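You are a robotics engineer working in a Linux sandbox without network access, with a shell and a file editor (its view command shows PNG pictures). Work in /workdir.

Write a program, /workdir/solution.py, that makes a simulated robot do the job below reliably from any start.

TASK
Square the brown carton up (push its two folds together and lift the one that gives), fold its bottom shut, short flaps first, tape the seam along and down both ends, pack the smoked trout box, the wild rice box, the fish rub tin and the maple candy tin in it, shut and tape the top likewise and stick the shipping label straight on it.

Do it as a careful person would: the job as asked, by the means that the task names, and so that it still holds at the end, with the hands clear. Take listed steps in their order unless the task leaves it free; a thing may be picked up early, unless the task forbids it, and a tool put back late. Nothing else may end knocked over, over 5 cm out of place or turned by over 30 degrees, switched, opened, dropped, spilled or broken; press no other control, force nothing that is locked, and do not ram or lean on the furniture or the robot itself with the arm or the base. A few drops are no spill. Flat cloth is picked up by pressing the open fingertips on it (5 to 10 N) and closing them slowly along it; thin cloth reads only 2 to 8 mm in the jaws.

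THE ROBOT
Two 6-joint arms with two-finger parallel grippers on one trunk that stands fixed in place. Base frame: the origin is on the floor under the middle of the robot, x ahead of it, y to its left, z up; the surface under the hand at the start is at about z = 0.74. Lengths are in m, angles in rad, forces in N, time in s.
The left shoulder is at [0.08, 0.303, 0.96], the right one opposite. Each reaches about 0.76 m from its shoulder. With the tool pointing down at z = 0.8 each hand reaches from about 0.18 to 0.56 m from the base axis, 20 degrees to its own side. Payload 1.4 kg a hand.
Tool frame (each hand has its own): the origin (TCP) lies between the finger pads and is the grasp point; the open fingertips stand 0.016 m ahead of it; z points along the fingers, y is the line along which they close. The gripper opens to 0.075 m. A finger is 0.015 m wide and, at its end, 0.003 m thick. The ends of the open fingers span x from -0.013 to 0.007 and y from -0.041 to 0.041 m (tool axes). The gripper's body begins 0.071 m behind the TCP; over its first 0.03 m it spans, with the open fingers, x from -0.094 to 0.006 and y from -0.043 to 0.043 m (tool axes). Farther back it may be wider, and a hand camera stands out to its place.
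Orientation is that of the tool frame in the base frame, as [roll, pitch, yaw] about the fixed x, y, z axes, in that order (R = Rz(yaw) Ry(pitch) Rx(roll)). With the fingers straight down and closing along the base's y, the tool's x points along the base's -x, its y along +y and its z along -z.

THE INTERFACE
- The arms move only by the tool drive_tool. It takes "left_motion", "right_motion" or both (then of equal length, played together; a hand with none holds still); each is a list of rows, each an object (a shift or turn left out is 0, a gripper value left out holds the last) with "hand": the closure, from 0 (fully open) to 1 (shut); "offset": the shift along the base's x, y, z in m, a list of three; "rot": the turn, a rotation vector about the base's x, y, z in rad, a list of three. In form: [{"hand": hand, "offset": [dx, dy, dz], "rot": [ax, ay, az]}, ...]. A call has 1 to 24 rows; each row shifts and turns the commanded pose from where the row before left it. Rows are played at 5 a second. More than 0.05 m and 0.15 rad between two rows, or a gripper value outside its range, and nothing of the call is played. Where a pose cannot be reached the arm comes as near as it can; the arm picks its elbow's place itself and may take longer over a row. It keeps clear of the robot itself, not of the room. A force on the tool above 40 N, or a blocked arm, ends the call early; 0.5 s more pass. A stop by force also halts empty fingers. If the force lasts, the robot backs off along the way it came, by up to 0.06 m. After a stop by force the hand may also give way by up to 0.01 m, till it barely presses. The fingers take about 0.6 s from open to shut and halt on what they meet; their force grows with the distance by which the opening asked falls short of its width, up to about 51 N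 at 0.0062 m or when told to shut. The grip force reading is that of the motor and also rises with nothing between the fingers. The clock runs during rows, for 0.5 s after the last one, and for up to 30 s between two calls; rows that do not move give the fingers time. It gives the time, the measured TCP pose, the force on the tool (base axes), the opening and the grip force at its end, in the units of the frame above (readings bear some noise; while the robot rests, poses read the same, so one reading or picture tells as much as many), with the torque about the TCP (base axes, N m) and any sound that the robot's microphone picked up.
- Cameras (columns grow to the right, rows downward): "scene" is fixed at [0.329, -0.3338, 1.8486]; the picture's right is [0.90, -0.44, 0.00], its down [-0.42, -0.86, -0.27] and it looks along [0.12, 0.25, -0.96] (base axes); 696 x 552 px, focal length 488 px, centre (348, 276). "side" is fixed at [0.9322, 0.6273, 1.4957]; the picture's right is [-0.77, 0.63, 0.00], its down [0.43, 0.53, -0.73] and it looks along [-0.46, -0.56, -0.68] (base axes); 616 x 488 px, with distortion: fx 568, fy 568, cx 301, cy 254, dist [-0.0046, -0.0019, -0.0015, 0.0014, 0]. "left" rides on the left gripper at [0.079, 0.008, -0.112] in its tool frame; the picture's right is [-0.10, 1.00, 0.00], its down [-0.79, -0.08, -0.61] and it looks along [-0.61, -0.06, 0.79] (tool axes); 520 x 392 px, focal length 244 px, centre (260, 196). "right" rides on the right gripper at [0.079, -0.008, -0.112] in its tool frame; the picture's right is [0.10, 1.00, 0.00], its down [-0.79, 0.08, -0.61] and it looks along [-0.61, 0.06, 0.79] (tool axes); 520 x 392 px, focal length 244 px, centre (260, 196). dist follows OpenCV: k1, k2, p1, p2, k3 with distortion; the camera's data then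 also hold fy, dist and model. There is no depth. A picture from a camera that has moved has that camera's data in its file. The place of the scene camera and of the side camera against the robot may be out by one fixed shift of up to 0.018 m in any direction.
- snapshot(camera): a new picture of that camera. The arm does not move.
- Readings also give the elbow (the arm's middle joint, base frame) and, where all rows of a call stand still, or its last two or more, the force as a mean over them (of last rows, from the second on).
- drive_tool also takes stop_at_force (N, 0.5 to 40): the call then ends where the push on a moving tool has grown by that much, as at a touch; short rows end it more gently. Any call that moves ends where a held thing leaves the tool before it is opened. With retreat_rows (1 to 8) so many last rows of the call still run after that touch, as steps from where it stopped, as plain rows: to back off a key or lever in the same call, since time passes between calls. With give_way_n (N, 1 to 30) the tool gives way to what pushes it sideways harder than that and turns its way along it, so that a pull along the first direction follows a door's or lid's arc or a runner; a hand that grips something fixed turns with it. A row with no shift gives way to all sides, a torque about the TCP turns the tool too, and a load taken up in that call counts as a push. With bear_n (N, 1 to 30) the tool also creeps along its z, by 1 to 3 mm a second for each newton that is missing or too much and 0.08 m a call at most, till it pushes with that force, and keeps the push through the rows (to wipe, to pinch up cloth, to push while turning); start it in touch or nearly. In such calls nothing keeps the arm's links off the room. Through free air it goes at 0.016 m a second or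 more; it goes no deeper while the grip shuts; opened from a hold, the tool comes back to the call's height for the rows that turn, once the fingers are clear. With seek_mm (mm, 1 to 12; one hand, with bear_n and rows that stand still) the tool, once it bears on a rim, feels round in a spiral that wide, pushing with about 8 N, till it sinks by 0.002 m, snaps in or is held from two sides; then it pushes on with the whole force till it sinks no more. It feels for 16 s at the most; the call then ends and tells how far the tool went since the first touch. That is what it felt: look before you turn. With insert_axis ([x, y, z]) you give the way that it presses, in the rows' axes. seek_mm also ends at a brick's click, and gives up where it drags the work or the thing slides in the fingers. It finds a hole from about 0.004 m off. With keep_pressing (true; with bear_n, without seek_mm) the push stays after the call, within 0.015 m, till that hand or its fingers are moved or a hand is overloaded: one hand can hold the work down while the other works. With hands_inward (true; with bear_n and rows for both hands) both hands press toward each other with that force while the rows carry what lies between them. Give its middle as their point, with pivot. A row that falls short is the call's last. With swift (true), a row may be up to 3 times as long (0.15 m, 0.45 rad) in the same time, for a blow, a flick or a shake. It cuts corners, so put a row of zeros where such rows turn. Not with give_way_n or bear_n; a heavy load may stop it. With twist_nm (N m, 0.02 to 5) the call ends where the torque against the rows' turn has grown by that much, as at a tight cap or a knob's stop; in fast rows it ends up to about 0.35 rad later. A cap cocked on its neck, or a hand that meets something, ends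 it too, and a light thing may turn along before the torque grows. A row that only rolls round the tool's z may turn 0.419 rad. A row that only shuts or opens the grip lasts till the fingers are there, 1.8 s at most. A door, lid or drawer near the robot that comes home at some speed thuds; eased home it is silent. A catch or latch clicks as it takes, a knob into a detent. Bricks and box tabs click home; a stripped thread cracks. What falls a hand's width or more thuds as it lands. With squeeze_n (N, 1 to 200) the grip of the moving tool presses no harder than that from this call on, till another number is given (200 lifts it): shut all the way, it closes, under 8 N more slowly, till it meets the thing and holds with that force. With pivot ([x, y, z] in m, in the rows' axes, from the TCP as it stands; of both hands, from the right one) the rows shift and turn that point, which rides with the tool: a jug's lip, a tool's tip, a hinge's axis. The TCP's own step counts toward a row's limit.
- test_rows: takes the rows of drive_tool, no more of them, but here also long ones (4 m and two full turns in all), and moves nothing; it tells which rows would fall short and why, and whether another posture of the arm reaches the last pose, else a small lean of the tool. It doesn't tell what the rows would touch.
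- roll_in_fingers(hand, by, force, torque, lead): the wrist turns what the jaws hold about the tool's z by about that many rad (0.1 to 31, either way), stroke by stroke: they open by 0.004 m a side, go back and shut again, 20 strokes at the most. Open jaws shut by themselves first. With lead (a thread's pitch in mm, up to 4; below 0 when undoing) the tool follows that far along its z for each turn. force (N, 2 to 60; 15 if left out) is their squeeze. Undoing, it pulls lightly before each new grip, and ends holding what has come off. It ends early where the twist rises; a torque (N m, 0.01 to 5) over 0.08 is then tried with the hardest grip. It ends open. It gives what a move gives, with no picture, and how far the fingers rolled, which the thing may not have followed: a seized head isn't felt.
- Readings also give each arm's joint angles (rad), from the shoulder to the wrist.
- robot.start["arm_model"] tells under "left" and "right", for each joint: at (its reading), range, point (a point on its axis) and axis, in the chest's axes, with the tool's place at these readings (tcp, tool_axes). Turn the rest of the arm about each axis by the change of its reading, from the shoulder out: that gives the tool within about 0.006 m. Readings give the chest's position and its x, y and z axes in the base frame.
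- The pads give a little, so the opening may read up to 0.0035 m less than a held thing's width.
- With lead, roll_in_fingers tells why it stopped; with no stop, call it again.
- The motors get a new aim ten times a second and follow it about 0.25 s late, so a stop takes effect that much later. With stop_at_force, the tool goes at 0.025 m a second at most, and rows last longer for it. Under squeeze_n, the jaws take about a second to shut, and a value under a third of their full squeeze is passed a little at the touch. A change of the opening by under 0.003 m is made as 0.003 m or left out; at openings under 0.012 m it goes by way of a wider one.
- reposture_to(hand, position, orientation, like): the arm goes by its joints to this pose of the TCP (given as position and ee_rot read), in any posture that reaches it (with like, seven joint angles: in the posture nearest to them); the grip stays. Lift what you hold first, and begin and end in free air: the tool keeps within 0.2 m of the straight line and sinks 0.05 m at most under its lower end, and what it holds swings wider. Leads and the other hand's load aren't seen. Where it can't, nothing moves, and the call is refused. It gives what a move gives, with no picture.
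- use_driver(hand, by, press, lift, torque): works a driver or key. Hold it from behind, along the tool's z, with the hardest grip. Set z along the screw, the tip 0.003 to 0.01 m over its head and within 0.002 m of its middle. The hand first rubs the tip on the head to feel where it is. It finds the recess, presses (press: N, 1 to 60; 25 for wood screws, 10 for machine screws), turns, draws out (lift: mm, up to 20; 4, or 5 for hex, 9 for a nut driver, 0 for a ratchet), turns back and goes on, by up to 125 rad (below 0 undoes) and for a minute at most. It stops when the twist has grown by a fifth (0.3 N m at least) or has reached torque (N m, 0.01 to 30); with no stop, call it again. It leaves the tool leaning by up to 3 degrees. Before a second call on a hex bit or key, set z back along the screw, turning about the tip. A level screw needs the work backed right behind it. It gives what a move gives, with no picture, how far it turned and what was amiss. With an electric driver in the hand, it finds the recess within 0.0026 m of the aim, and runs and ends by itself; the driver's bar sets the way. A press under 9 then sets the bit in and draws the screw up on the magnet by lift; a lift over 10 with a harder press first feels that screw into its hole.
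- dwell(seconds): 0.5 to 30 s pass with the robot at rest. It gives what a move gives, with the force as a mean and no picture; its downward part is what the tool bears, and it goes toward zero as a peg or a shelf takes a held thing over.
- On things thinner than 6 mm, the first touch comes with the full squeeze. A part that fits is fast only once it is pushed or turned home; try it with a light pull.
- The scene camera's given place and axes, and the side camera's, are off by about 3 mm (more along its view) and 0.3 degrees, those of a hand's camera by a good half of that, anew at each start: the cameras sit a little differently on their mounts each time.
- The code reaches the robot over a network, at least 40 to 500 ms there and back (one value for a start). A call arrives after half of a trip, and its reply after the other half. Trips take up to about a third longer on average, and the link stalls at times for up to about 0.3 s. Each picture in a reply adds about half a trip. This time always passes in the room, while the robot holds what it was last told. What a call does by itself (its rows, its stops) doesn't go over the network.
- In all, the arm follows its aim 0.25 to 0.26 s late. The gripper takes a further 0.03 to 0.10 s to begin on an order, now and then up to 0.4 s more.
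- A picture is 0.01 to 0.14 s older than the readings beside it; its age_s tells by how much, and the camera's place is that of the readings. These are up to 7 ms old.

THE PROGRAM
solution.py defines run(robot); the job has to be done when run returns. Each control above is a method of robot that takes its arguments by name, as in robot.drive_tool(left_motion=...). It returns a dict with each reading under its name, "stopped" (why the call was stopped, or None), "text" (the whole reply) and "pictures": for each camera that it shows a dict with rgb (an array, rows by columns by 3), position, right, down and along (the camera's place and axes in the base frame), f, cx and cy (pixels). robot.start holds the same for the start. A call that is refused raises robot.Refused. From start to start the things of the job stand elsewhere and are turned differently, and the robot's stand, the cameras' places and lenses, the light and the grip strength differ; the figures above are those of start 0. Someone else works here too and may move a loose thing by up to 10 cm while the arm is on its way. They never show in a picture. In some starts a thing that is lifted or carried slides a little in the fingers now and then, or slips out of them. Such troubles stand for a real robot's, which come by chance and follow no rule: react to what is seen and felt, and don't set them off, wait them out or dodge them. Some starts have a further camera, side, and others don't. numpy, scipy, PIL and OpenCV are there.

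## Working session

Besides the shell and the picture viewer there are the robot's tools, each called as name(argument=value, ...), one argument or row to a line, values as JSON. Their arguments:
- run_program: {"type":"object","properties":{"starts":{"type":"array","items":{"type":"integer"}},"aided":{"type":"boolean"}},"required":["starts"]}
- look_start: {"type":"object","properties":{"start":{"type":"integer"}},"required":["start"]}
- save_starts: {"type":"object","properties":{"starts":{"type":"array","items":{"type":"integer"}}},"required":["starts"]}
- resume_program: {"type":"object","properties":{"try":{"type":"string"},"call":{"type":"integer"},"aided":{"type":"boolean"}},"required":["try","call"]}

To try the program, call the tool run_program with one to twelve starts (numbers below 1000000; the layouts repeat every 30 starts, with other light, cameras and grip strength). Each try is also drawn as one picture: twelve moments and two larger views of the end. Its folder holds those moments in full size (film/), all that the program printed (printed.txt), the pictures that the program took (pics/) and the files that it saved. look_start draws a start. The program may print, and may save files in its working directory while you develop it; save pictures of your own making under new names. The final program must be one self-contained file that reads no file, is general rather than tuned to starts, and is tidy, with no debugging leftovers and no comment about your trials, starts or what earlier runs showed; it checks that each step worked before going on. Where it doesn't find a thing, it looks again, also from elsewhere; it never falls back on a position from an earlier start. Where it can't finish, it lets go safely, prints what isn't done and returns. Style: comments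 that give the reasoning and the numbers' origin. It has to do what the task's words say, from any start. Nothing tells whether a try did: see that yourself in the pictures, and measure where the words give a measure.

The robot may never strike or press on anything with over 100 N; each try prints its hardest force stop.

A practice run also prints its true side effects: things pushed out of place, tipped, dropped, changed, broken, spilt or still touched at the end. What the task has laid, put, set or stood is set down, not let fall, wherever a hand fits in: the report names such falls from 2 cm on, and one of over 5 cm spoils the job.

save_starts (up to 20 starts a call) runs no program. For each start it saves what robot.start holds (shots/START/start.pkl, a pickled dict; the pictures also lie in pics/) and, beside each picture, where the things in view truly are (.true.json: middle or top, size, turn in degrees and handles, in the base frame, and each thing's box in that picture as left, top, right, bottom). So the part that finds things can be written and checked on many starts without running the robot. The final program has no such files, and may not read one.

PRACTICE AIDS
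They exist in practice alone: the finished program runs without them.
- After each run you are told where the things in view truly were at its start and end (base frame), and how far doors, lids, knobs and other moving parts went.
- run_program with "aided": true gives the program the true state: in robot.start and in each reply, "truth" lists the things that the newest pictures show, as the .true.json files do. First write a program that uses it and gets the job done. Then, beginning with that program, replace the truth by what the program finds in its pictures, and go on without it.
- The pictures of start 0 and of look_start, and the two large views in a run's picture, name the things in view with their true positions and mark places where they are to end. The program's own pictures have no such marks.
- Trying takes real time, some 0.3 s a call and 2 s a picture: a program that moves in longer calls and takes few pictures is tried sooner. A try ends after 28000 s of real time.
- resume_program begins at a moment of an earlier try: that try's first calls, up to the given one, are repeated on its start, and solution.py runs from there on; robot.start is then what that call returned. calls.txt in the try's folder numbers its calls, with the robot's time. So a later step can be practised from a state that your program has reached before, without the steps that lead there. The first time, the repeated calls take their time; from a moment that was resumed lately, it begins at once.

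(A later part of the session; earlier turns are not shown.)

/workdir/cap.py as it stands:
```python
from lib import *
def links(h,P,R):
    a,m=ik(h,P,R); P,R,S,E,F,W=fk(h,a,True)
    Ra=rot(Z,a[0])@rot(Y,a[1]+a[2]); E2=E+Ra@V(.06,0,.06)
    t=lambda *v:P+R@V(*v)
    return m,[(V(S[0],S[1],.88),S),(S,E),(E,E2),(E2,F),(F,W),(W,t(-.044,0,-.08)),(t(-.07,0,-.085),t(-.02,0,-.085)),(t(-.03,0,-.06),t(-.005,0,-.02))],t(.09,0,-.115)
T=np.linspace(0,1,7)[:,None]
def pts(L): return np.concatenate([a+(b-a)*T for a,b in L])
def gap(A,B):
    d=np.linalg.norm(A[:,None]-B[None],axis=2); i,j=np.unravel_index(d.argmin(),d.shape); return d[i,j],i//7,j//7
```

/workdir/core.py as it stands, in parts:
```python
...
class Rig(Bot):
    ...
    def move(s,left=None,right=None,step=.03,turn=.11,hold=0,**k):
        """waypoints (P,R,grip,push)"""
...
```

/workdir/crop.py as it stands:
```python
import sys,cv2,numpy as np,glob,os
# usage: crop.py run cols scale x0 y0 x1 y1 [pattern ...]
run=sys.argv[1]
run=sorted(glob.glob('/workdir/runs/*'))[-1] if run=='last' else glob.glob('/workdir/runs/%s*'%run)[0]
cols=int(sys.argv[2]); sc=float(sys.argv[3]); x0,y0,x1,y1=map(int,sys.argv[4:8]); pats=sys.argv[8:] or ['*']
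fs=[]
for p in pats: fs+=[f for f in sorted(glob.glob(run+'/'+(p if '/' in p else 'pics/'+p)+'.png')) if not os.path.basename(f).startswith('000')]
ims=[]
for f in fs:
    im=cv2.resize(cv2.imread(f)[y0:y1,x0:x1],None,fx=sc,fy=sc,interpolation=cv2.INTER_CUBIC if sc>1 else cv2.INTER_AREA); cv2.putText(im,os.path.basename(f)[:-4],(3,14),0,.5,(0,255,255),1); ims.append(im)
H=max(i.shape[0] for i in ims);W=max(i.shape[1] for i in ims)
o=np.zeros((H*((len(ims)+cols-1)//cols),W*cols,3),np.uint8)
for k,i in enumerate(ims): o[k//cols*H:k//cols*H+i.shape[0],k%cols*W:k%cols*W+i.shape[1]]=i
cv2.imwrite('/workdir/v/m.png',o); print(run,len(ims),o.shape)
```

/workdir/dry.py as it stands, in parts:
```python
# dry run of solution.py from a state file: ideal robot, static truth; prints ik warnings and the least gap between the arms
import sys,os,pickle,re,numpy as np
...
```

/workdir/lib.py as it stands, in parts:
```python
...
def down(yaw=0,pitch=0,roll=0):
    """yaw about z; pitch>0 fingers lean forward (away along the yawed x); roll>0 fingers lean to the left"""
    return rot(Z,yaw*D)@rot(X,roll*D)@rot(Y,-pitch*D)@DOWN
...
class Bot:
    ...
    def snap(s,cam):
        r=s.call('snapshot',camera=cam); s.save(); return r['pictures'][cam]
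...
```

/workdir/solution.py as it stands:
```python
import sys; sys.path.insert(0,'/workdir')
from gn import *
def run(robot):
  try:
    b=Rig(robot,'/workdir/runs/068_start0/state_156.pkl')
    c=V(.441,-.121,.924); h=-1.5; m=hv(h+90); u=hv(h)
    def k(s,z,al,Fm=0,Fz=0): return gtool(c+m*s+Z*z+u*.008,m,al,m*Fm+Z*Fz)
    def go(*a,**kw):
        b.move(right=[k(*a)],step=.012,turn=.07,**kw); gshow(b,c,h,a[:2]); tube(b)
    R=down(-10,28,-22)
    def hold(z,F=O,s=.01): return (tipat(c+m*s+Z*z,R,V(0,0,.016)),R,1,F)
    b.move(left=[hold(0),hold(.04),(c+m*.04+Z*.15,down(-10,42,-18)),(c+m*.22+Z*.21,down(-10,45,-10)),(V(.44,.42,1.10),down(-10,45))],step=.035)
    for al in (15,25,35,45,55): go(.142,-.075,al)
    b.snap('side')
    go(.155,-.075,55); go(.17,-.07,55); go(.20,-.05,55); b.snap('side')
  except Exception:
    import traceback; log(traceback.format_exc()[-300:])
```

resume_program(
  try="068_start0",
  call=156,
  aided=true,
)

```text
start 0: the program ran to its end; ended at 310 s after 12 calls; force stops 0; side effects: post gun is still touched; picture: runs/069_start0/film.png
truly, at the start (base frame, m): brown carton middle [0.484, 0.089, 0.742], turned -100.0 degrees; smoked trout box middle [0.32, 0.256, 0.754], turned 103.0 degrees; brown carton inside top [0.441, 0.097, 0.823], turned -100.0 degrees; wild rice box middle [0.38, 0.427, 0.758], turned 137.0 degrees; fish rub tin middle [0.491, 0.428, 0.759], turned 173.0 degrees; maple candy tin middle [0.535, 0.306, 0.759], turned -6.0 degrees; shipping label middle [0.385, -0.496, 0.815], turned -65.0 degrees; brown carton back bottom flap middle [0.366, -0.052, 0.751], turned to 0.0 degrees (shut 90.0, open 0.0); brown carton back wall middle [0.456, -0.068, 0.751], turned to 178.0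 degrees (shut 90.0, open 0.0); brown carton front bottom flap middle [0.395, 0.105, 0.742], turned to 0.0 degrees (shut 90.0, open 0.0); brown carton left bottom flap middle [0.404, 0.134, 0.748], turned to 0.0 degrees (shut 90.0, open 0.0); brown carton left wall middle [0.49, 0.119, 0.748], turned to 2.0 degrees (shut 90.0, open 0.0); brown carton back top flap middle [0.546, -0.084, 0.751], turned to 0.0 degrees (shut 90.0, open 0.0); brown carton front top flap middle [0.574, 0.073, 0.742], turned to 0.0 degrees (shut 90.0, open 0.0); brown carton left top flap middle [0.576, 0.104, 0.748], turned to 0.0 degrees (shut 90.0, open 0.0); blue tape gun middle [0.51, -0.295, 0.769], turned -8.0 degrees
truly, at the end (base frame, m): brown carton middle [0.36, -0.124, 0.871], turned -92.0 degrees; smoked trout box middle [0.32, 0.256, 0.754], turned 103.0 degrees; brown carton inside top [0.442, -0.127, 0.916], turned -92.0 degrees; wild rice box middle [0.38, 0.427, 0.758], turned 137.0 degrees; fish rub tin middle [0.491, 0.428, 0.759], turned 173.0 degrees; maple candy tin middle [0.535, 0.306, 0.759], turned -6.0 degrees; shipping label middle [0.385, -0.496, 0.815], turned -65.0 degrees; blue tape gun middle [0.452, 0.104, 1.02], turned -90.0 degrees; brown carton left wall middle [0.445, -0.015, 0.871], turned to 89.9 degrees (shut 90.0, open 0.0); brown carton left bottom flap middle [0.444, -0.055, 0.918], turned to 90.0 degrees (shut 90.0, open 0.0); brown carton back bottom flap middle [0.483, -0.128, 0.922], turned to 90.1 degrees (shut 90.0, open 0.0); brown carton front bottom flap middle [0.401, -0.125, 0.922], turned to 90.3 degrees (shut 90.0, open 0.0); brown carton left top flap middle [0.445, -0.015, 0.784], turned to 0.0 degrees (shut 90.0, open 0.0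); brown carton back wall middle [0.524, -0.129, 0.871], turned to 90.1 degrees (shut 90.0, open 0.0); brown carton right bottom flap middle [0.44, -0.198, 0.918], turned to 90.7 degrees (shut 90.0, open 0.0); brown carton back top flap middle [0.523, -0.129, 0.78], turned to 1.3 degrees (shut 90.0, open 0.0)
truly, parts that move: brown carton back bottom flap turns from 90 (shut) to 0 (open) degrees: 0 at the start, 0 to 90.2 on the way, 90.1 at the end; brown carton back wall turns from 90 (shut) to 0 (open) degrees: 178 at the start, 90.1 to 178 on the way, 90.1 at the end; brown carton front bottom flap turns from 90 (shut) to 0 (open) degrees: 0 at the start, 0 to 90.3 on the way, 90.3 at the end; brown carton left bottom flap turns from 90 (shut) to 0 (open) degrees: 0 at the start, 0 to 90 on the way, 90 at the end; brown carton left wall turns from 90 (shut) to 0 (open) degrees: 2 at the start, 2 to 89.9 on the way, 89.9 at the end; brown carton back top flap turns from 90 (shut) to 0 (open) degrees: 0 at the start, 0 to 1.3 on the way, 1.3 at the end; brown carton front top flap turns from 90 (shut) to 0 (open) degrees: 0 at the start, 0 to 0 on the way, 0 at the end; brown carton left top flap turns from 90 (shut) to 0 (open) degrees: 0 at the start, 0 to 0 on the way, 0 at the end
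```

```bash
cd /workdir; ./ll | sed 's/roller(mm, across.along.up)//; s/ B \[.*//'; python3 crop.py last 3 2 170 70 400 300 '*side'
```

```text
/workdir/runs/069_start0
[159 t=298] (0.142, -0.075)  [ 11 141 -78] al 15 F [ 1  5 -6] w 0.0217 L [0.44  0.42  1.099] ## [0.36, -0.122, 0.871] -92.0 89.9  
[160 t=300] (0.142, -0.075)  [ 10 143 -78] al 25 F [ 5 10 -6] w 0.0217 L [0.44  0.42  1.099] ## [0.36, -0.122, 0.871] -92.0 89.9  
[161 t=302] (0.142, -0.075)  [  9 144 -77] al 36 F [ 3  7 -5] w 0.0217 L [0.44  0.42  1.099] ## [0.36, -0.122, 0.871] -92.0 89.9  
[162 t=303] (0.142, -0.075)  [ 11 144 -77] al 46 F [ 2  6 -5] w 0.0217 L [0.44  0.42  1.099] ## [0.36, -0.122, 0.871] -92.0 89.9  
[163 t=304] (0.142, -0.075)  [ 12 150 -74] al 57 F [ 2  4 -6] w 0.0217 L [0.44  0.421 1.099] ## [0.36, -0.124, 0.871] -92.0 89.9  
[165 t=306] (0.155, -0.075)  [ 12 158 -68] al 57 F [-1 -4 -4] w 0.0217 L [0.44  0.421 1.099] ## [0.36, -0.124, 0.871] -92.0 89.9  
[166 t=307] (0.17, -0.07)  [ 10 175 -66] al 57 F [-2 -6 -5] w 0.0217 L [0.44  0.421 1.099] ## [0.36, -0.124, 0.871] -92.0 89.9  
[167 t=309] (0.2, -0.05)  [ 11 204 -45] al 57 F [-2 -4 -6] w 0.0217 L [0.44  0.421 1.099] ## [0.36, -0.124, 0.871] -92.0 89.9  
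/workdir/runs/069_start0 2 (460, 1380, 3)
```

View /workdir/v/m.png

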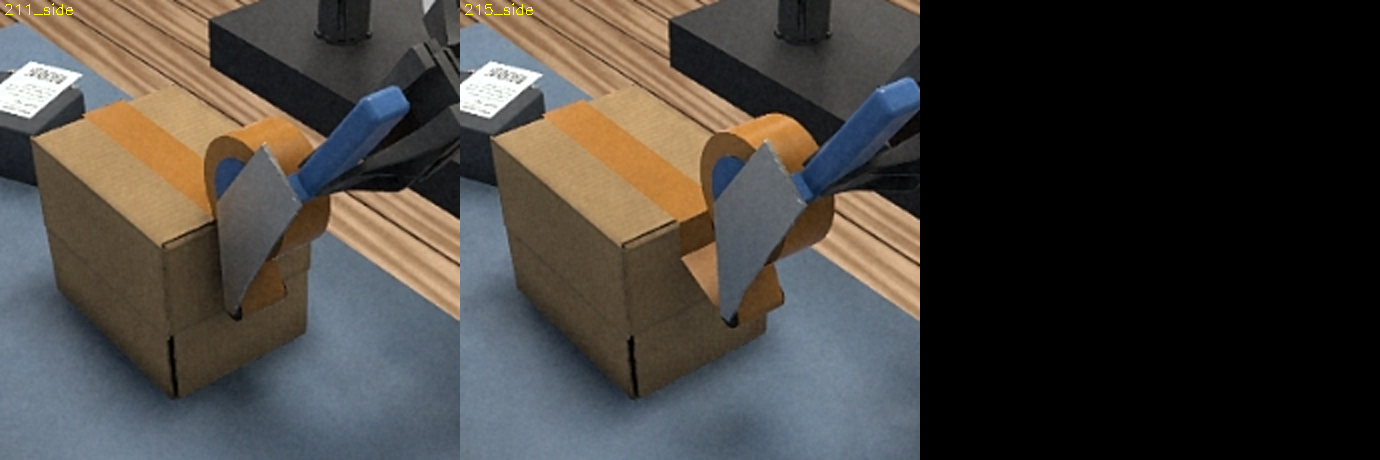

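```bash
cd /workdir; cat cam.py | head -30; grep -l snap runs/*/log.txt; grep -B3 -A2 "heard.*snap" runs/05[0-5]*/log.txt | cut -c1-170 | grep -v tube; ls runs/*/pics/*right.png | head -30
```

```text
import numpy as np, cv2, json
def loadpic(path):
    c=json.load(open(path.replace('.png','.json')))
    c={k:(np.array(v) if isinstance(v,list) else v) for k,v in c.items()}
    c['rgb']=cv2.imread(path)[:,:,::-1].copy()
    return c
def project(c,P):
    P=np.asarray(P,float)
    d=P-c['position']
    z=d@c['along']; x=d@c['right']/z; y=d@c['down']/z
    if 'dist' in c:
        k1,k2,p1,p2,k3=c['dist']; r2=x*x+y*y; k=1+k1*r2+k2*r2*r2+k3*r2**3
        x,y=x*k+2*p1*x*y+p2*(r2+2*x*x), y*k+p1*(r2+2*y*y)+2*p2*x*y
    return np.stack([c['cx']+c['f']*x,c['cy']+c.get('fy',c['f'])*y],-1)
def ortho(c,z,x0=0.1,x1=0.9,y0=-0.7,y1=0.7,res=0.002):
    xs=np.arange(x1,x0,-res); ys=np.arange(y1,y0,-res)
    X,Y=np.meshgrid(xs,ys,indexing='ij')
    uv=project(c,np.stack([X,Y,np.full_like(X,z)],-1)).astype(np.float32)
    return cv2.remap(c['rgb'],uv[...,0]-.5,uv[...,1]-.5,cv2.INTER_CUBIC)
runs/052_start0/log.txt
runs/054_start0/log.txt
runs/063_start0/log.txt
runs/052_start0/log.txt-[161 t=277] (0.13, -0.06) roller(mm, across/along/up) [  1 131 -72] al 41 F [ 3  9 -6] w 0.0217 L [0.364 0.419 0.981]
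runs/052_start0/log.txt:  >> ['heard: snap']
runs/052_start0/log.txt-[163 t=279] (0.17, -0.06) roller(mm, across/along/up) [  0 175 -62] al 43 F [-3 -9 -3] w 0.0217 L [0.364 0.419 0.981]
--
runs/054_start0/log.txt-  >> ['heard: rip']
runs/054_start0/log.txt-[137 t=236] (-0.112, 0.009) roller(mm, across/along/up) [ -23 -111  -27] al 112 F [ 1 -4 -7] w 0.0217 L [0.433 0.013 0.929]
runs/054_start0/log.txt:  >> ['heard: snap']
runs/054_start0/log.txt-[138 t=238] (-0.1, 0.012) roller(mm, across/along/up) [ -53 -110  -58] al 98 F [ 1 -2 -8] w 0.0217 L [0.433 0.013 0.929]
runs/003_start0/pics/000_right.png
runs/003_start0/pics/018_right.png
runs/003_start0/pics/023_right.png
runs/004_start0/pics/000_right.png
runs/004_start0/pics/003_right.png
runs/004_start0/pics/006_right.png
runs/004_start0/pics/008_right.png
runs/004_start0/pics/011_right.png
runs/004_start0/pics/013_right.png
runs/004_start0/pics/015_right.png
runs/004_start0/pics/018_right.png
runs/004_start0/pics/020_right.png
runs/005_start17/pics/000_right.png
runs/005_start17/pics/011_right.png
runs/011_start0/pics/000_right.png
runs/011_start0/pics/023_right.png
runs/011_start0/pics/030_right.png
runs/012_start0/pics/031_right.png
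runs/013_start0/pics/032_right.png
runs/014_start0/pics/032_right.png
runs/015_start0/pics/000_right.png
runs/015_start14/pics/000_right.png
runs/018_start0/pics/000_right.png
runs/018_start12/pics/000_right.png
runs/019_start0/pics/000_right.png
runs/020_start0/pics/000_right.png
runs/021_start0/pics/000_right.png
runs/021_start7/pics/000_right.png
runs/022_start0/pics/000_right.png
runs/024_start0/pics/000_right.png
```

```bash
cd /workdir; cut -c1-120 runs/052_start0/log.txt | grep -v tube | sed 's/roller(mm, across.along.up)//' | tail -14; python3 - <<'E'
import cv2,glob,numpy as np
fs=glob.glob('/workdir/runs/004_start0/pics/0[01]*right.png'); fs=sorted(fs)[1:7]
ims=[cv2.imread(f) for f in fs]
cv2.imwrite('/workdir/v/m.png',np.vstack([np.hstack(ims[:3]),np.hstack(ims[3:6])]))
E
```

```text
[152 t=265] (0.135, 0)  [  0 140 -11] al 14 F [ -3 -12  -1] w 0.0217 L [0.363 0.419 0.98 ]
  !! ik right -0.275087624589871
[153 t=267] (0.135, -0.02)  [ -4 133 -30] al 4 F [ 0 -1 -2] w 0.0217 L [0.363 0.419 0.98 ]
  !! ik right -0.268345264893471
[155 t=269] (0.128, -0.03)  [ -2 126 -39] al -1 F [-2 -8 -1] w 0.0217 L [0.363 0.419 0.98 ]
  !! ik right -0.2947372978285674
  >> ['the right forearm leant on something, up to 4 N']
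[156 t=270] (0.128, -0.05)  [ -2 122 -46] al -3 F [ 0 -3  0] w 0.0217 L [0.363 0.419 0.98 ]
  !! ik right -0.2679517800358888
[158 t=273] (0.128, -0.055)  [  1 127 -73] al 12 F [ 3 14 -8] w 0.0217 L [0.363 0.419 0.98 ]
[159 t=275] (0.128, -0.055)  [ -1 130 -70] al 27 F [ 2  7 -6] w 0.0217 L [0.364 0.419 0.981]
[161 t=277] (0.13, -0.06)  [  1 131 -72] al 41 F [ 3  9 -6] w 0.0217 L [0.364 0.419 0.981]
  >> ['heard: snap']
[163 t=279] (0.17, -0.06)  [  0 175 -62] al 43 F [-3 -9 -3] w 0.0217 L [0.364 0.419 0.981]
```

View /workdir/v/m.png

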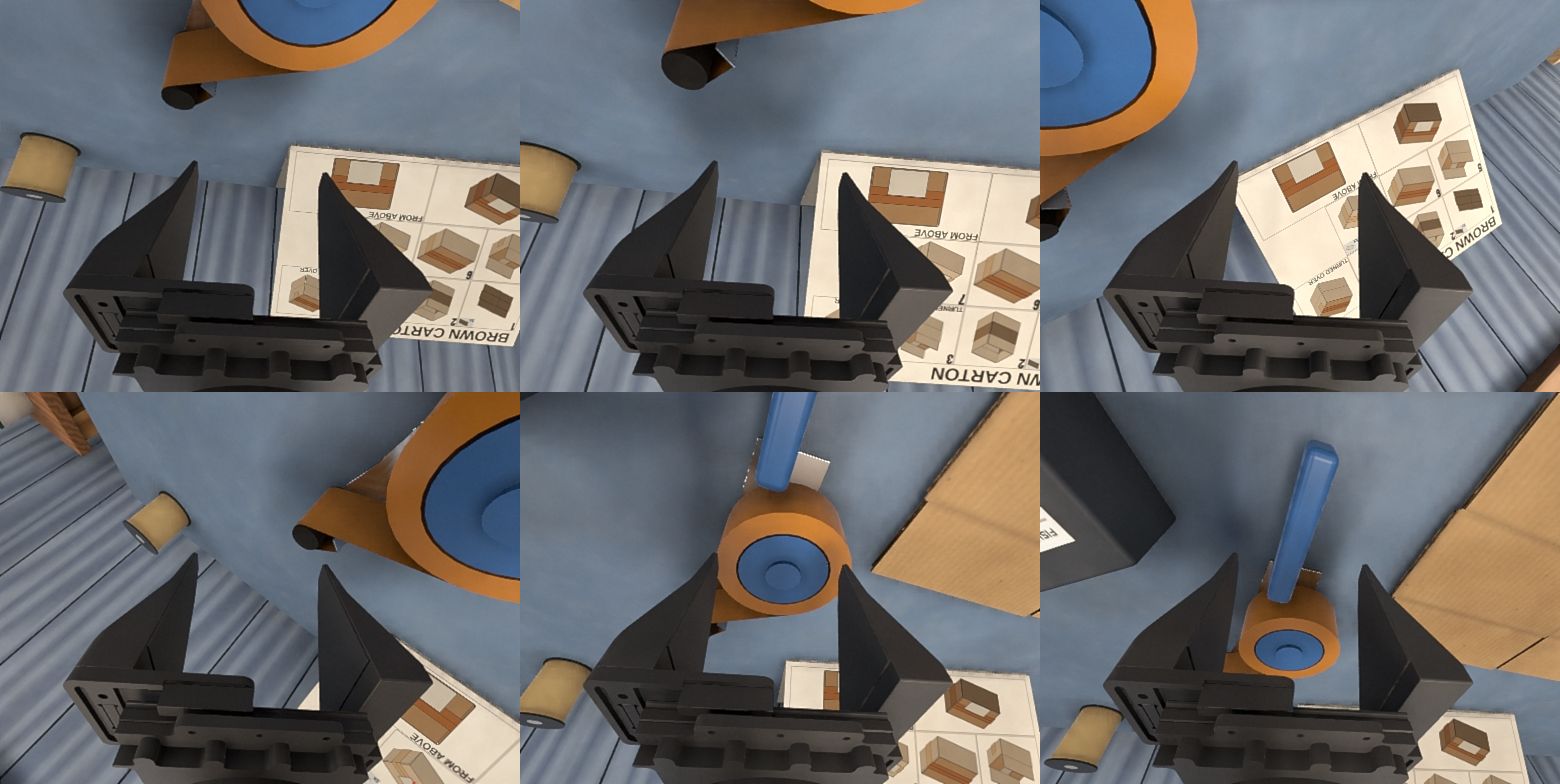

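```bash
cd /workdir; python3 - <<'E'
s=open('solution.py').read()
s=s.replace("068_start0/state_156","069_start0/state_161")
a=s.index("    b.move(left=[hold(0),hold(.04)"); e=s.index("  except")
s=s[:a]+"""    for z in (-.083,-.091,-.099,-.107,-.115,-.125): go(.142,z,38)
    b.snap('side')
    go(.155,-.12,45); go(.17,-.11,45); go(.20,-.05,55); b.snap('side')
"""+s[e:]
open('solution.py','w').write(s)
E
./py dry.py
```

```text
dry done
```

resume_program(
  try="069_start0",
  call=161,
  aided=true,
)

```text
start 0: the program ran to its end; ended at 314 s after 11 calls; force stops 0; side effects: post gun is still touched; picture: runs/070_start0/film.png
truly, at the start (base frame, m): brown carton middle [0.484, 0.089, 0.742], turned -100.0 degrees; smoked trout box middle [0.32, 0.256, 0.754], turned 103.0 degrees; brown carton inside top [0.441, 0.097, 0.823], turned -100.0 degrees; wild rice box middle [0.38, 0.427, 0.758], turned 137.0 degrees; fish rub tin middle [0.491, 0.428, 0.759], turned 173.0 degrees; maple candy tin middle [0.535, 0.306, 0.759], turned -6.0 degrees; shipping label middle [0.385, -0.496, 0.815], turned -65.0 degrees; brown carton back bottom flap middle [0.366, -0.052, 0.751], turned to 0.0 degrees (shut 90.0, open 0.0); brown carton back wall middle [0.456, -0.068, 0.751], turned to 178.0 degrees (shut 90.0, open 0.0); brown carton front bottom flap middle [0.395, 0.105, 0.742], turned to 0.0 degrees (shut 90.0, open 0.0); brown carton left bottom flap middle [0.404, 0.134, 0.748], turned to 0.0 degrees (shut 90.0, open 0.0); brown carton left wall middle [0.49, 0.119, 0.748], turned to 2.0 degrees (shut 90.0, open 0.0); brown carton back top flap middle [0.546, -0.084, 0.751], turned to 0.0 degrees (shut 90.0, open 0.0);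 brown carton front top flap middle [0.574, 0.073, 0.742], turned to 0.0 degrees (shut 90.0, open 0.0); brown carton left top flap middle [0.576, 0.104, 0.748], turned to 0.0 degrees (shut 90.0, open 0.0); blue tape gun middle [0.51, -0.295, 0.769], turned -8.0 degrees
truly, at the end (base frame, m): brown carton middle [0.36, -0.122, 0.871], turned -92.0 degrees; smoked trout box middle [0.32, 0.256, 0.754], turned 103.0 degrees; brown carton inside top [0.442, -0.124, 0.916], turned -92.0 degrees; wild rice box middle [0.38, 0.427, 0.758], turned 137.0 degrees; fish rub tin middle [0.491, 0.428, 0.759], turned 173.0 degrees; maple candy tin middle [0.535, 0.306, 0.759], turned -6.0 degrees; shipping label middle [0.385, -0.496, 0.815], turned -65.0 degrees; blue tape gun middle [0.453, 0.105, 1.01], turned -91.0 degrees; brown carton left wall middle [0.446, -0.012, 0.871], turned to 89.9 degrees (shut 90.0, open 0.0); brown carton left bottom flap middle [0.444, -0.053, 0.918], turned to 90.0 degrees (shut 90.0, open 0.0); brown carton back bottom flap middle [0.483, -0.125, 0.922], turned to 90.1 degrees (shut 90.0, open 0.0); brown carton front bottom flap middle [0.401, -0.123, 0.922], turned to 90.3 degrees (shut 90.0, open 0.0); brown carton left top flap middle [0.446, -0.012, 0.784], turned to 0.0 degrees (shut 90.0, open 0.0); brown carton back wall middle [0.524, -0.127, 0.871], turned to 90.1 degrees (shut 90.0, open 0.0); brown carton right bottom flap middle [0.44, -0.195, 0.918], turned to 90.7 degrees (shut 90.0, open 0.0); brown carton back top flap middle [0.523, -0.127, 0.78], turned to 1.3 degrees (shut 90.0, open 0.0)
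truly, parts that move: brown carton back bottom flap turns from 90 (shut) to 0 (open) degrees: 0 at the start, 0 to 90.2 on the way, 90.1 at the end; brown carton back wall turns from 90 (shut) to 0 (open) degrees: 178 at the start, 90.1 to 178 on the way, 90.1 at the end; brown carton front bottom flap turns from 90 (shut) to 0 (open) degrees: 0 at the start, 0 to 90.3 on the way, 90.3 at the end; brown carton left bottom flap turns from 90 (shut) to 0 (open) degrees: 0 at the start, 0 to 90 on the way, 90 at the end; brown carton left wall turns from 90 (shut) to 0 (open) degrees: 2 at the start, 2 to 89.9 on the way, 89.9 at the end; brown carton back top flap turns from 90 (shut) to 0 (open) degrees: 0 at the start, 0 to 1.3 on the way, 1.3 at the end; brown carton front top flap turns from 90 (shut) to 0 (open) degrees: 0 at the start, 0 to 0 on the way, 0 at the end; brown carton left top flap turns from 90 (shut) to 0 (open) degrees: 0 at the start, 0 to 0 on the way, 0 at the end
```

```bash
cd /workdir; ./ll | sed 's/roller(mm, across.along.up)//; s/ B \[.*//'; python3 crop.py last 3 2 170 70 400 300 '*side'
```

```text
/workdir/runs/070_start0
[162 t=303] (0.142, -0.083)  [  9 145 -85] al 39 F [ 2  7 -6] w 0.0217 L [0.44  0.42  1.099] ## [0.36, -0.122, 0.871] -92.0 89.9  
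[163 t=304] (0.142, -0.091)  [ 11 148 -86] al 40 F [-1 -3 -3] w 0.0217 L [0.44  0.42  1.099] ## [0.36, -0.122, 0.871] -92.0 89.9  
[164 t=305] (0.142, -0.099)  [ 11 146 -92] al 40 F [ 0  3 -3] w 0.0217 L [0.44  0.421 1.099] ## [0.36, -0.122, 0.871] -92.0 89.9  
[165 t=306] (0.142, -0.107)  [  10  145 -101] al 39 F [-2 -3 -2] w 0.0217 L [0.44  0.421 1.099] ## [0.36, -0.122, 0.871] -92.0 89.9  
[166 t=307] (0.142, -0.115)  [  11  147 -110] al 40 F [-1 -1 -3] w 0.0217 L [0.44  0.421 1.099] ## [0.36, -0.122, 0.871] -92.0 89.9  
[167 t=308] (0.142, -0.125)  [  11  147 -119] al 39 F [-1  0 -2] w 0.0217 L [0.44  0.421 1.099] ## [0.36, -0.122, 0.871] -92.0 89.9  
[169 t=310] (0.155, -0.12)  [   8  153 -127] al 45 F [ 1  3 -5] w 0.0217 L [0.44  0.421 1.099] ## [0.36, -0.122, 0.871] -92.0 89.9  
[170 t=311] (0.17, -0.11)  [  11  175 -102] al 47 F [-1 -6 -3] w 0.0217 L [0.44  0.421 1.099] ## [0.36, -0.122, 0.871] -92.0 89.9  
[171 t=313] (0.2, -0.05)  [ 11 201 -55] al 55 F [-2 -4 -5] w 0.0217 L [0.44  0.421 1.099] ## [0.36, -0.122, 0.871] -92.0 89.9  
/workdir/runs/070_start0 2 (460, 1380, 3)
```

View /workdir/v/m.png

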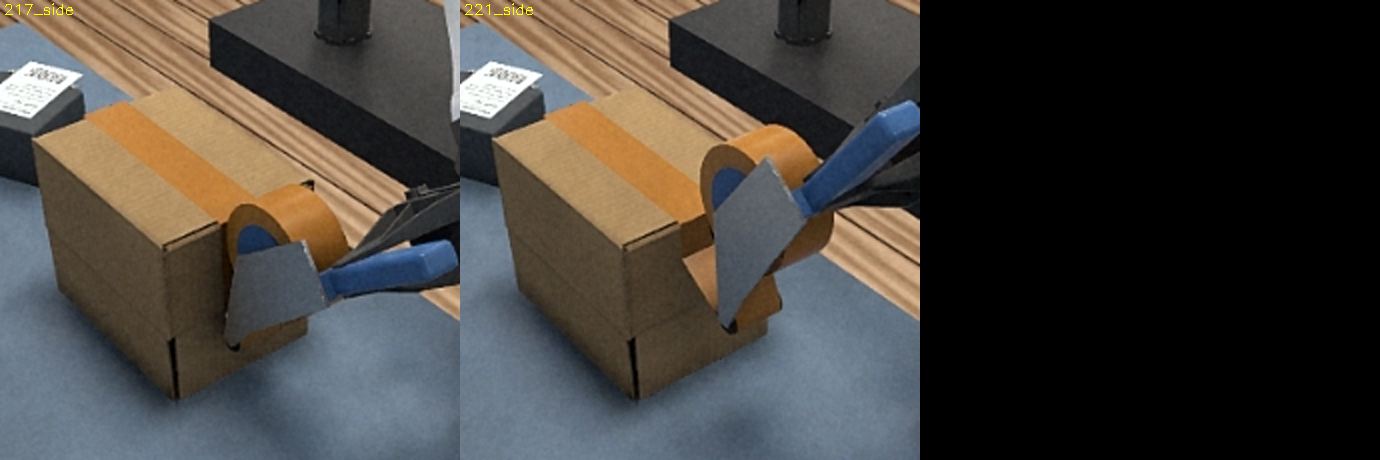

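```bash
cd /workdir; cut -c1-100 runs/052_start0/log.txt | grep tube | tail -7; ls runs/052_start0/pics/*.png | xargs -n1 basename | tr '\n' ' '; python3 crop.py 052 3 2 170 70 420 300 '*side'
```

```text
   tube [0.377, -0.065, 0.871] -79.0 90 walls 90.1 ax [0.0, 0.0, 1.0]  B [94.7, 95.6, 90.6, 90.3]  T
   tube [0.377, -0.069, 0.871] -78.0 90 walls 90.1 ax [0.0, 0.0, 1.0]  B [94.6, 95.6, 90.6, 90.3]  T
   tube [0.378, -0.075, 0.871] -78.0 90 walls 90.1 ax [0.0, 0.0, 1.0]  B [94.4, 95.6, 90.6, 90.3]  T
   tube [0.379, -0.077, 0.871] -78.0 90 walls 90.1 ax [0.0, 0.0, 1.0]  B [94.1, 95.6, 90.5, 90.3]  T
   tube [0.379, -0.077, 0.871] -78.0 90 walls 90.1 ax [0.0, 0.0, 1.0]  B [94.1, 95.6, 90.5, 90.3]  T
   tube [0.379, -0.077, 0.871] -78.0 90 walls 90.1 ax [0.0, 0.0, 1.0]  B [94.1, 94.6, 90.5, 90.3]  T
   tube [0.379, -0.077, 0.871] -78.0 90 walls 90.1 ax [0.0, 0.0, 1.0]  B [94.1, 94.6, 90.5, 90.3]  T
195_side.png 199_side.png 203_side.png 206_side.png 208_side.png 210_side.png /workdir/runs/052_start0 6 (920, 1500, 3)
```

View /workdir/v/m.png

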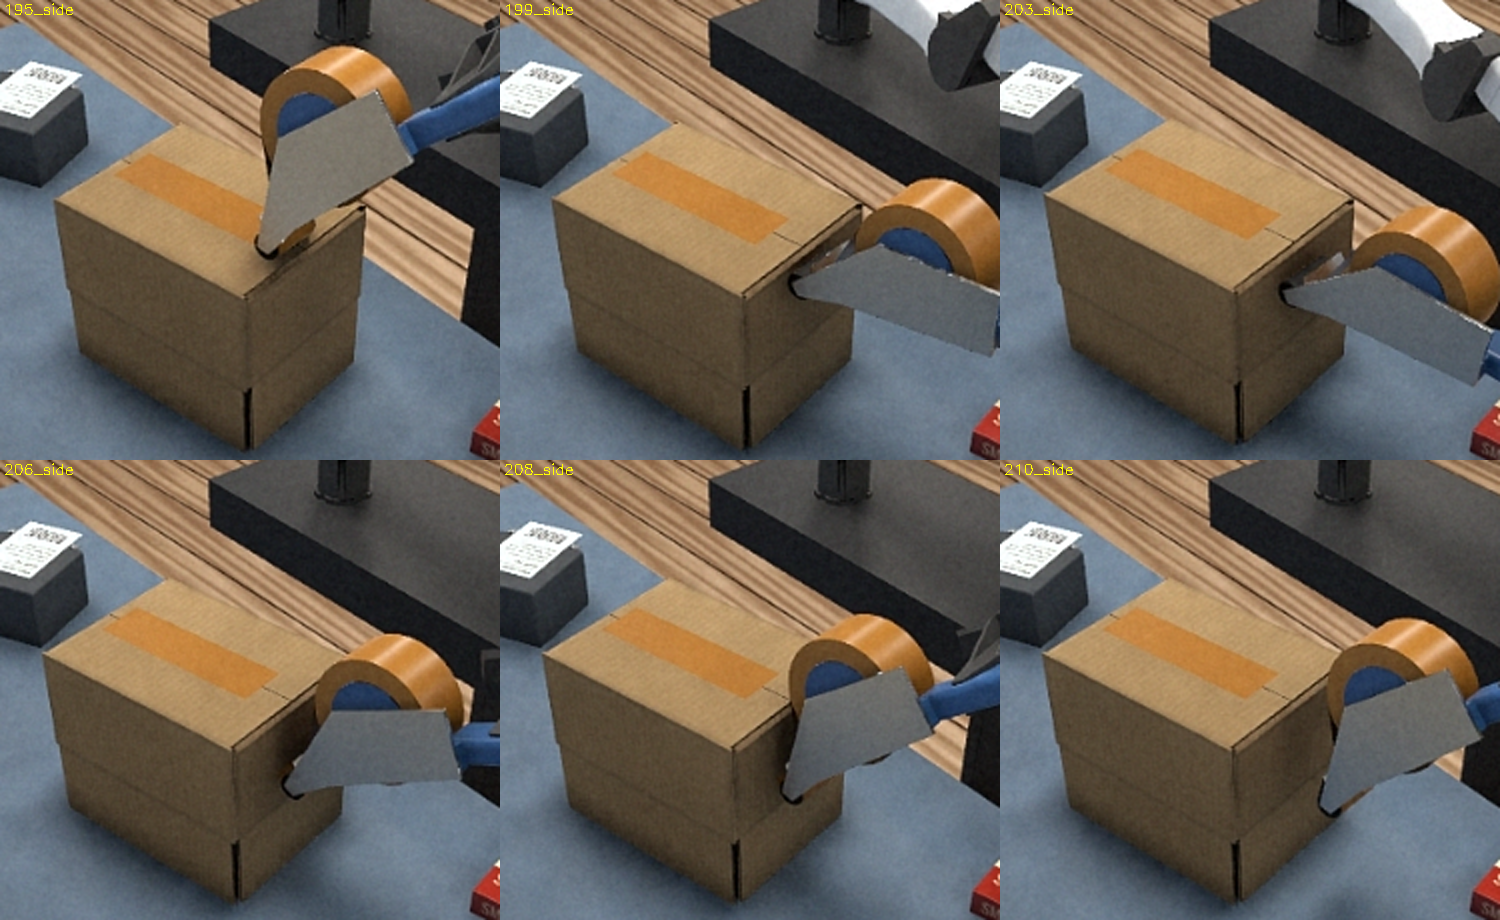

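```bash
cd /workdir; cat > fe.py <<'E'
from gn import *
def fest(path,h='right'):
    st=pickle.load(open(path,'rb')); r=st['r']; H=st['mem']['hands'][h]
    P=V(*r[h+'_position']); R=Rot.from_euler('xyz',r[h+'_ee_rot']).as_matrix()
    q=ik(h,P,R)[0]; qc=ik(h,*st['cmd'][h])[0]
    J=jac(h,q); a=R@H.at; Jp=J[:3]-np.cross(a,J[3:].T).T; w,com=H.carry
    tau=KP*(qc-q)-J.T@np.r_[w*Z,np.cross(R@com,w*Z)]
    Wt=1/(KP*FR); F=np.linalg.lstsq((Jp.T)*Wt[:,None],tau*Wt,rcond=None)[0]
    return F.round(1),((tau-Jp.T@F)*Wt).round(1),(np.diag(Jp@np.diag(1/KP)@Jp.T)*1000).round(1)
if __name__=='__main__':
    import sys
    for n in sys.argv[2:]: print(n,*fest('/workdir/runs/%s_start0/state_%03d.pkl'%(sys.argv[1],int(n))))
E
./py fe.py 067 149 150 151; ./py fe.py 068 152 153 154 156;  ./py fe.py 065 125 126 127 133 135 140 141
```

```text
149 [-0.3  0.   0. ] [-0.   2.1 -1.4 -0.7 -0.1 -0.5] [6.3 5.2 7.8]
150 [-0.3 -2.8  0.2] [-0.2 -2.4  1.8 -0.7 -0.1  0.2] [5.7 6.  7.7]
151 [-0.1 -5.7  0.2] [-0.3 -2.   1.  -1.1 -0.2  0.1] [5.7 6.  7.6]
152 [-0.2 -4.  -0.1] [-0.1 -1.9  0.5  0.4 -0.   0.4] [5.7 6.1 7.6]
153 [-0.1 -3.9 -1. ] [ 0.   2.  -2.1  0.3 -0.  -0.1] [5.7 6.1 7.6]
154 [ 0.1 -4.1 -1.1] [ 0.   1.8 -1.9  0.1 -0.  -0.2] [5.8 6.2 7.6]
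156 [-0.4 -0.4  0.4] [ 0.3  2.7 -2.6  1.8  0.2  0.2] [6.2 5.4 7.8]
125 [ 1.2 -0.3 -0.9] [ 0.9  0.9 -1.2 -0.1  0.9 -0.9] [ 6.6  9.4 10.6]
126 [ 0.9  5.6 -0.3] [ 0.5  1.2 -1.  -0.3  1.4 -1.1] [ 6.6  9.3 10.7]
127 [-3.   4.8  3.2] [ 0.8  0.4 -0.6 -0.   0.3 -0.5] [ 6.   9.4 11.2]
133 [ 2.6  0.2 -8.4] [ 0.9 -0.6  2.1 -0.4  0.1 -0.4] [ 4.8 10.9  8.7]
135 [-0.3  0.8 -6.3] [ 0.8  0.9  0.1 -0.2 -0.6 -0. ] [ 4.5 11.3  8.1]
140 [-1.8  1.1 -5.1] [ 0.2  1.7 -0.9 -0.3 -0.5 -0. ] [ 3.3 12.3  5. ]
141 [-0.9  0.5 -4.5] [ 0.4  1.9 -2.3  1.   0.5 -0.1] [4.2 9.8 5.3]
```

```bash
cd /workdir; python3 - <<'E'
s=open('solution.py').read()
s=s.replace("069_start0/state_161","067_start0/state_150")
a=s.index("    for z in (-.083"); e=s.index("  except")
s=s[:a]+"""    go(.12,-.04,3,-3); go(.12,-.05,3,-3,-1); go(.12,-.06,3,-3,-1);go(.12,-.07,3,-3,-1); b.snap('side')
    for al in (12,22,32,42): go(.13,-.07,al,-2)
    b.snap('side')
"""+s[e:]
open('solution.py','w').write(s)
E
./py dry.py
```

```text
  !! gap 158 0.106 <- [158 t=291] (0.13, -0.07) roll
  !! gap 159 0.098 <- [159 t=293] (0.13, -0.07) roll
dry done
```

resume_program(
  try="067_start0",
  call=150,
  aided=true,
)

```text
start 0: the program ran to its end; ended at 295 s after 9 calls; force stops 0; side effects: post carton front bottom is still touched; post gun is still touched; picture: runs/071_start0/film.png
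truly, at the start (base frame, m): brown carton middle [0.484, 0.089, 0.742], turned -100.0 degrees; smoked trout box middle [0.32, 0.256, 0.754], turned 103.0 degrees; brown carton inside top [0.441, 0.097, 0.823], turned -100.0 degrees; wild rice box middle [0.38, 0.427, 0.758], turned 137.0 degrees; fish rub tin middle [0.491, 0.428, 0.759], turned 173.0 degrees; maple candy tin middle [0.535, 0.306, 0.759], turned -6.0 degrees; shipping label middle [0.385, -0.496, 0.815], turned -65.0 degrees; brown carton back bottom flap middle [0.366, -0.052, 0.751], turned to 0.0 degrees (shut 90.0, open 0.0); brown carton back wall middle [0.456, -0.068, 0.751], turned to 178.0 degrees (shut 90.0, open 0.0); brown carton front bottom flap middle [0.395, 0.105, 0.742], turned to 0.0 degrees (shut 90.0, open 0.0); brown carton left bottom flap middle [0.404, 0.134, 0.748], turned to 0.0 degrees (shut 90.0, open 0.0); brown carton left wall middle [0.49, 0.119, 0.748], turned to 2.0 degrees (shut 90.0, open 0.0); brown carton back top flap middle [0.546, -0.084, 0.751], turned to 0.0 degrees (shut 90.0, open 0.0); brown carton front top flap middle [0.574, 0.073, 0.742], turned to 0.0 degrees (shut 90.0, open 0.0); brown carton left top flap middle [0.576, 0.104, 0.748], turned to 0.0 degrees (shut 90.0, open 0.0); blue tape gun middle [0.51, -0.295, 0.769], turned -8.0 degrees
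truly, at the end (base frame, m): brown carton middle [0.359, -0.123, 0.871], turned -92.0 degrees; smoked trout box middle [0.32, 0.256, 0.754], turned 103.0 degrees; brown carton inside top [0.441, -0.126, 0.916], turned -92.0 degrees; wild rice box middle [0.38, 0.427, 0.758], turned 137.0 degrees; fish rub tin middle [0.491, 0.428, 0.759], turned 173.0 degrees; maple candy tin middle [0.535, 0.306, 0.759], turned -6.0 degrees; shipping label middle [0.385, -0.496, 0.815], turned -65.0 degrees; brown carton front bottom flap middle [0.4, -0.124, 0.922], turned to 90.3 degrees (shut 90.0, open 0.0); brown carton back bottom flap middle [0.482, -0.127, 0.922], turned to 90.1 degrees (shut 90.0, open 0.0); brown carton left bottom flap middle [0.443, -0.054, 0.918], turned to 90.0 degrees (shut 90.0, open 0.0); blue tape gun middle [0.449, 0.085, 0.977], turned -90.0 degrees; brown carton right bottom flap middle [0.439, -0.197, 0.918], turned to 90.7 degrees (shut 90.0, open 0.0); brown carton back wall middle [0.523, -0.128, 0.871], turned to 90.1 degrees (shut 90.0, open 0.0); brown carton left wall middle [0.445, -0.014, 0.871], turned to 89.9 degrees (shut 90.0, open 0.0); brown carton right wall middle [0.437, -0.237, 0.871], turned to 89.9 degrees (shut 90.0, open 0.0); brown carton back top flap middle [0.522, -0.128, 0.78], turned to 0.8 degrees (shut 90.0, open 0.0)
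truly, parts that move: brown carton back bottom flap turns from 90 (shut) to 0 (open) degrees: 0 at the start, 0 to 90.2 on the way, 90.1 at the end; brown carton back wall turns from 90 (shut) to 0 (open) degrees: 178 at the start, 90.1 to 178 on the way, 90.1 at the end; brown carton front bottom flap turns from 90 (shut) to 0 (open) degrees: 0 at the start, 0 to 90.3 on the way, 90.3 at the end; brown carton left bottom flap turns from 90 (shut) to 0 (open) degrees: 0 at the start, 0 to 90 on the way, 90 at the end; brown carton left wall turns from 90 (shut) to 0 (open) degrees: 2 at the start, 2 to 89.9 on the way, 89.9 at the end; brown carton back top flap turns from 90 (shut) to 0 (open) degrees: 0 at the start, 0 to 0.8 on the way, 0.8 at the end; brown carton front top flap turns from 90 (shut) to 0 (open) degrees: 0 at the start, 0 to 0 on the way, 0 at the end; brown carton left top flap turns from 90 (shut) to 0 (open) degrees: 0 at the start, 0 to 0 on the way, 0 at the end
```

```bash
cd /workdir; ./ll | sed 's/roller(mm, across.along.up)//; s/ B \[.*//'; ./py fe.py 071 151 152 153 154 156 157; python3 crop.py last 3 3 170 70 400 300 '*side'
```

```text
/workdir/runs/071_start0
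[151 t=285] (0.12, -0.04)  [ 19 134 -42] al 3 F [ 2  9 -6] w 0.0217 L [ 0.434 -0.105  0.932] ## [0.359, -0.122, 0.871] -92.0 89.9  
[152 t=286] (0.12, -0.05)  [ 19 134 -45] al 4 F [-3  0 -1] w 0.0217 L [ 0.434 -0.105  0.932] ## [0.359, -0.123, 0.871] -92.0 89.9  
  >> ['heard: rip']
[153 t=287] (0.12, -0.06)  [ 18 134 -57] al 4 F [-2  0 -1] w 0.0217 L [ 0.434 -0.106  0.932] ## [0.359, -0.123, 0.871] -92.0 89.9  
[154 t=288] (0.12, -0.07)  [ 19 134 -67] al 4 F [-3  0 -2] w 0.0217 L [ 0.434 -0.106  0.932] ## [0.359, -0.123, 0.871] -92.0 89.9  
[156 t=290] (0.13, -0.07)  [ 15 135 -73] al 11 F [-1  3 -4] w 0.0217 L [ 0.434 -0.106  0.932] ## [0.359, -0.123, 0.871] -92.0 89.9  
[157 t=292] (0.13, -0.07)  [ 12 136 -72] al 23 F [ 3 12 -7] w 0.0217 L [ 0.434 -0.106  0.932] ## [0.359, -0.123, 0.871] -92.0 89.9  
[158 t=293] (0.13, -0.07)  [ 12 137 -73] al 34 F [ 4  9 -5] w 0.0217 L [ 0.434 -0.106  0.932] ## [0.359, -0.123, 0.871] -92.0 89.9  
  >> ['right hand out of reach, approached as far as the arm can: row 2 (row 2: the arm would meet the other arm; short by 0.008 m and 0.035 rad)']
=[k(*a)],step=.012,turn=.07,**kw); gshow(b,c,h,a[:2]); tube(b)
    ~~~~~~^^^^^^^^^^^^^^^^^^^^^^^^^^^^^^^^^^^^^^^
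  File "/workdir/core.py", line 45, in move
    if not k.get('stop_at_force'): raise Exception('stopped')
                                   ^^^^^^^^^^^^^^^^^^^^^^^^^^
Exception: stopped

151 [-0.  -5.5  0.1] [-0.3 -1.2 -0.1 -1.2 -0.3  0. ] [5.7 6.  7.6]
152 [-0.1 -5.4 -1. ] [-0.1  2.7 -2.3 -1.  -0.2 -0.5] [5.8 6.  7.6]
153 [ 0.1 -5.5 -0.8] [-0.2  2.5 -2.5 -1.3 -0.3 -0.5] [5.8 6.  7.6]
154 [-0.  -5.3 -0.9] [-0.1  1.7 -1.5 -1.4 -0.2 -0.5] [5.8 6.1 7.6]
156 [ 0.  -3.2 -0.5] [-0.3 -2.9  0.7  0.2 -0.1  0.6] [5.7 6.6 7.2]
157 [ 0.5 -3.3 -0.8] [-0.1 -2.4  0.5  1.1  0.2  0.6] [5.2 8.1 6.4]
/workdir/runs/071_start0 1 (690, 2070, 3)
```

View /workdir/v/m.png

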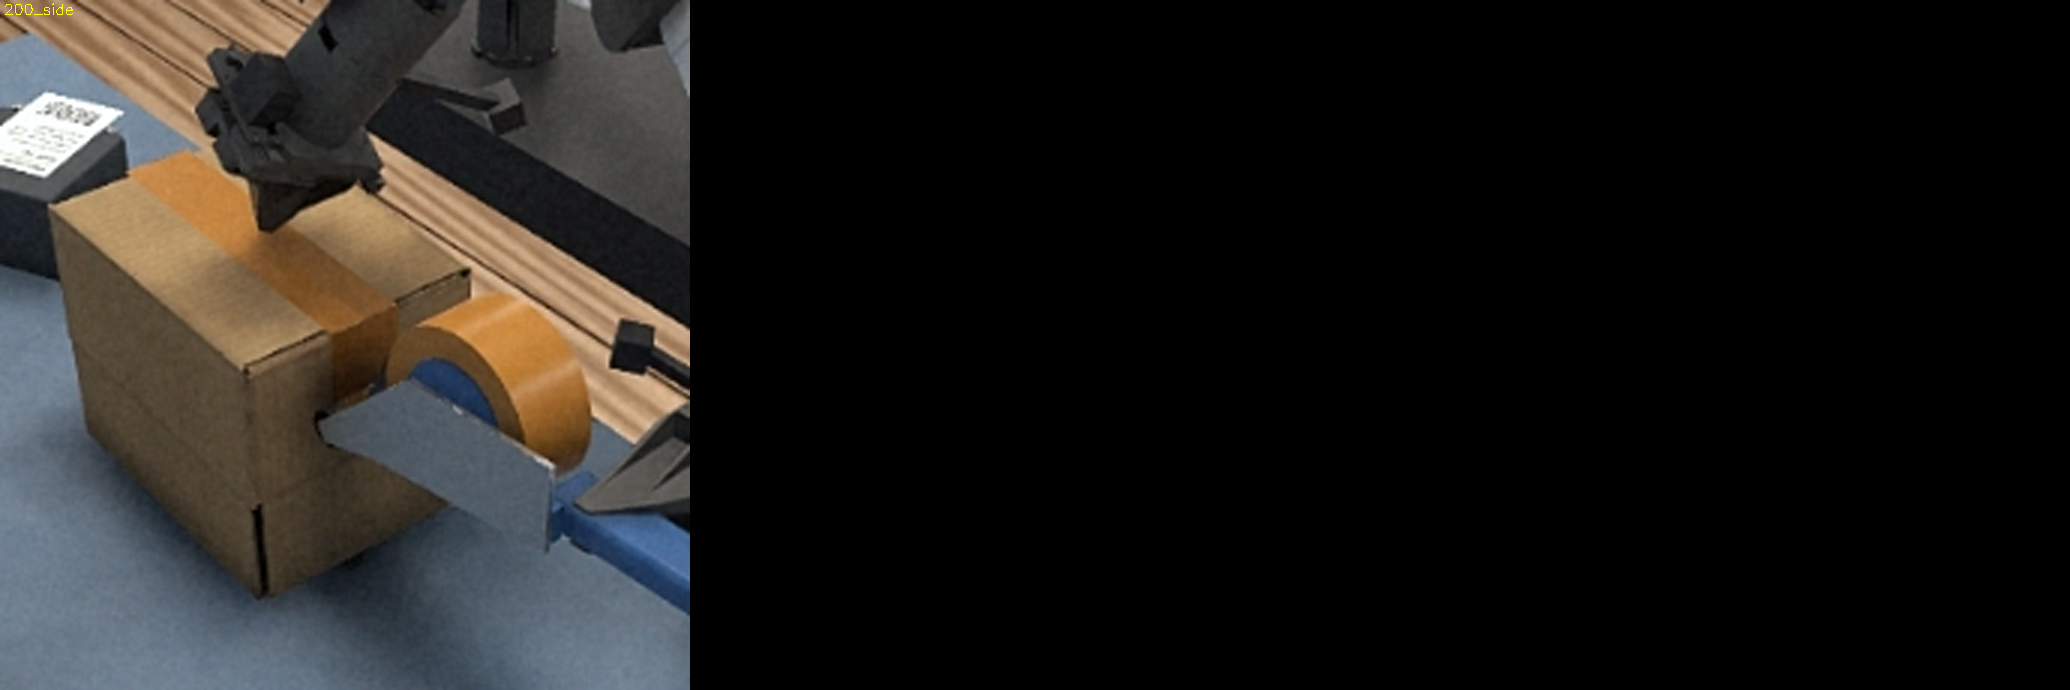

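```bash
cd /workdir; python3 - <<'E'
s=open('solution.py').read()
s=s.replace("067_start0/state_150","071_start0/state_156")
a=s.index("    go(.12,-.04,3,-3)"); e=s.index("  except")
s=s[:a]+"""    go(.136,-.07,12)
    b.move(left=[hold(0),hold(.04),(c+m*.04+Z*.15,down(-10,42,-18)),(c+m*.22+Z*.21,down(-10,45,-10)),(V(.44,.42,1.10),down(-10,45))],step=.035)
    go(.138,-.062,35); go(.134,-.058,45); go(.134,-.054,55); b.snap('side'); go(.134,-.05,65); go(.132,-.045,75); b.snap('side')
    go(.14,-.06,65); go(.15,-.075,65); go(.16,-.09,65); b.snap('side')
"""+s[e:]
open('solution.py','w').write(s)
E
./py dry.py
```

```text
dry done
```

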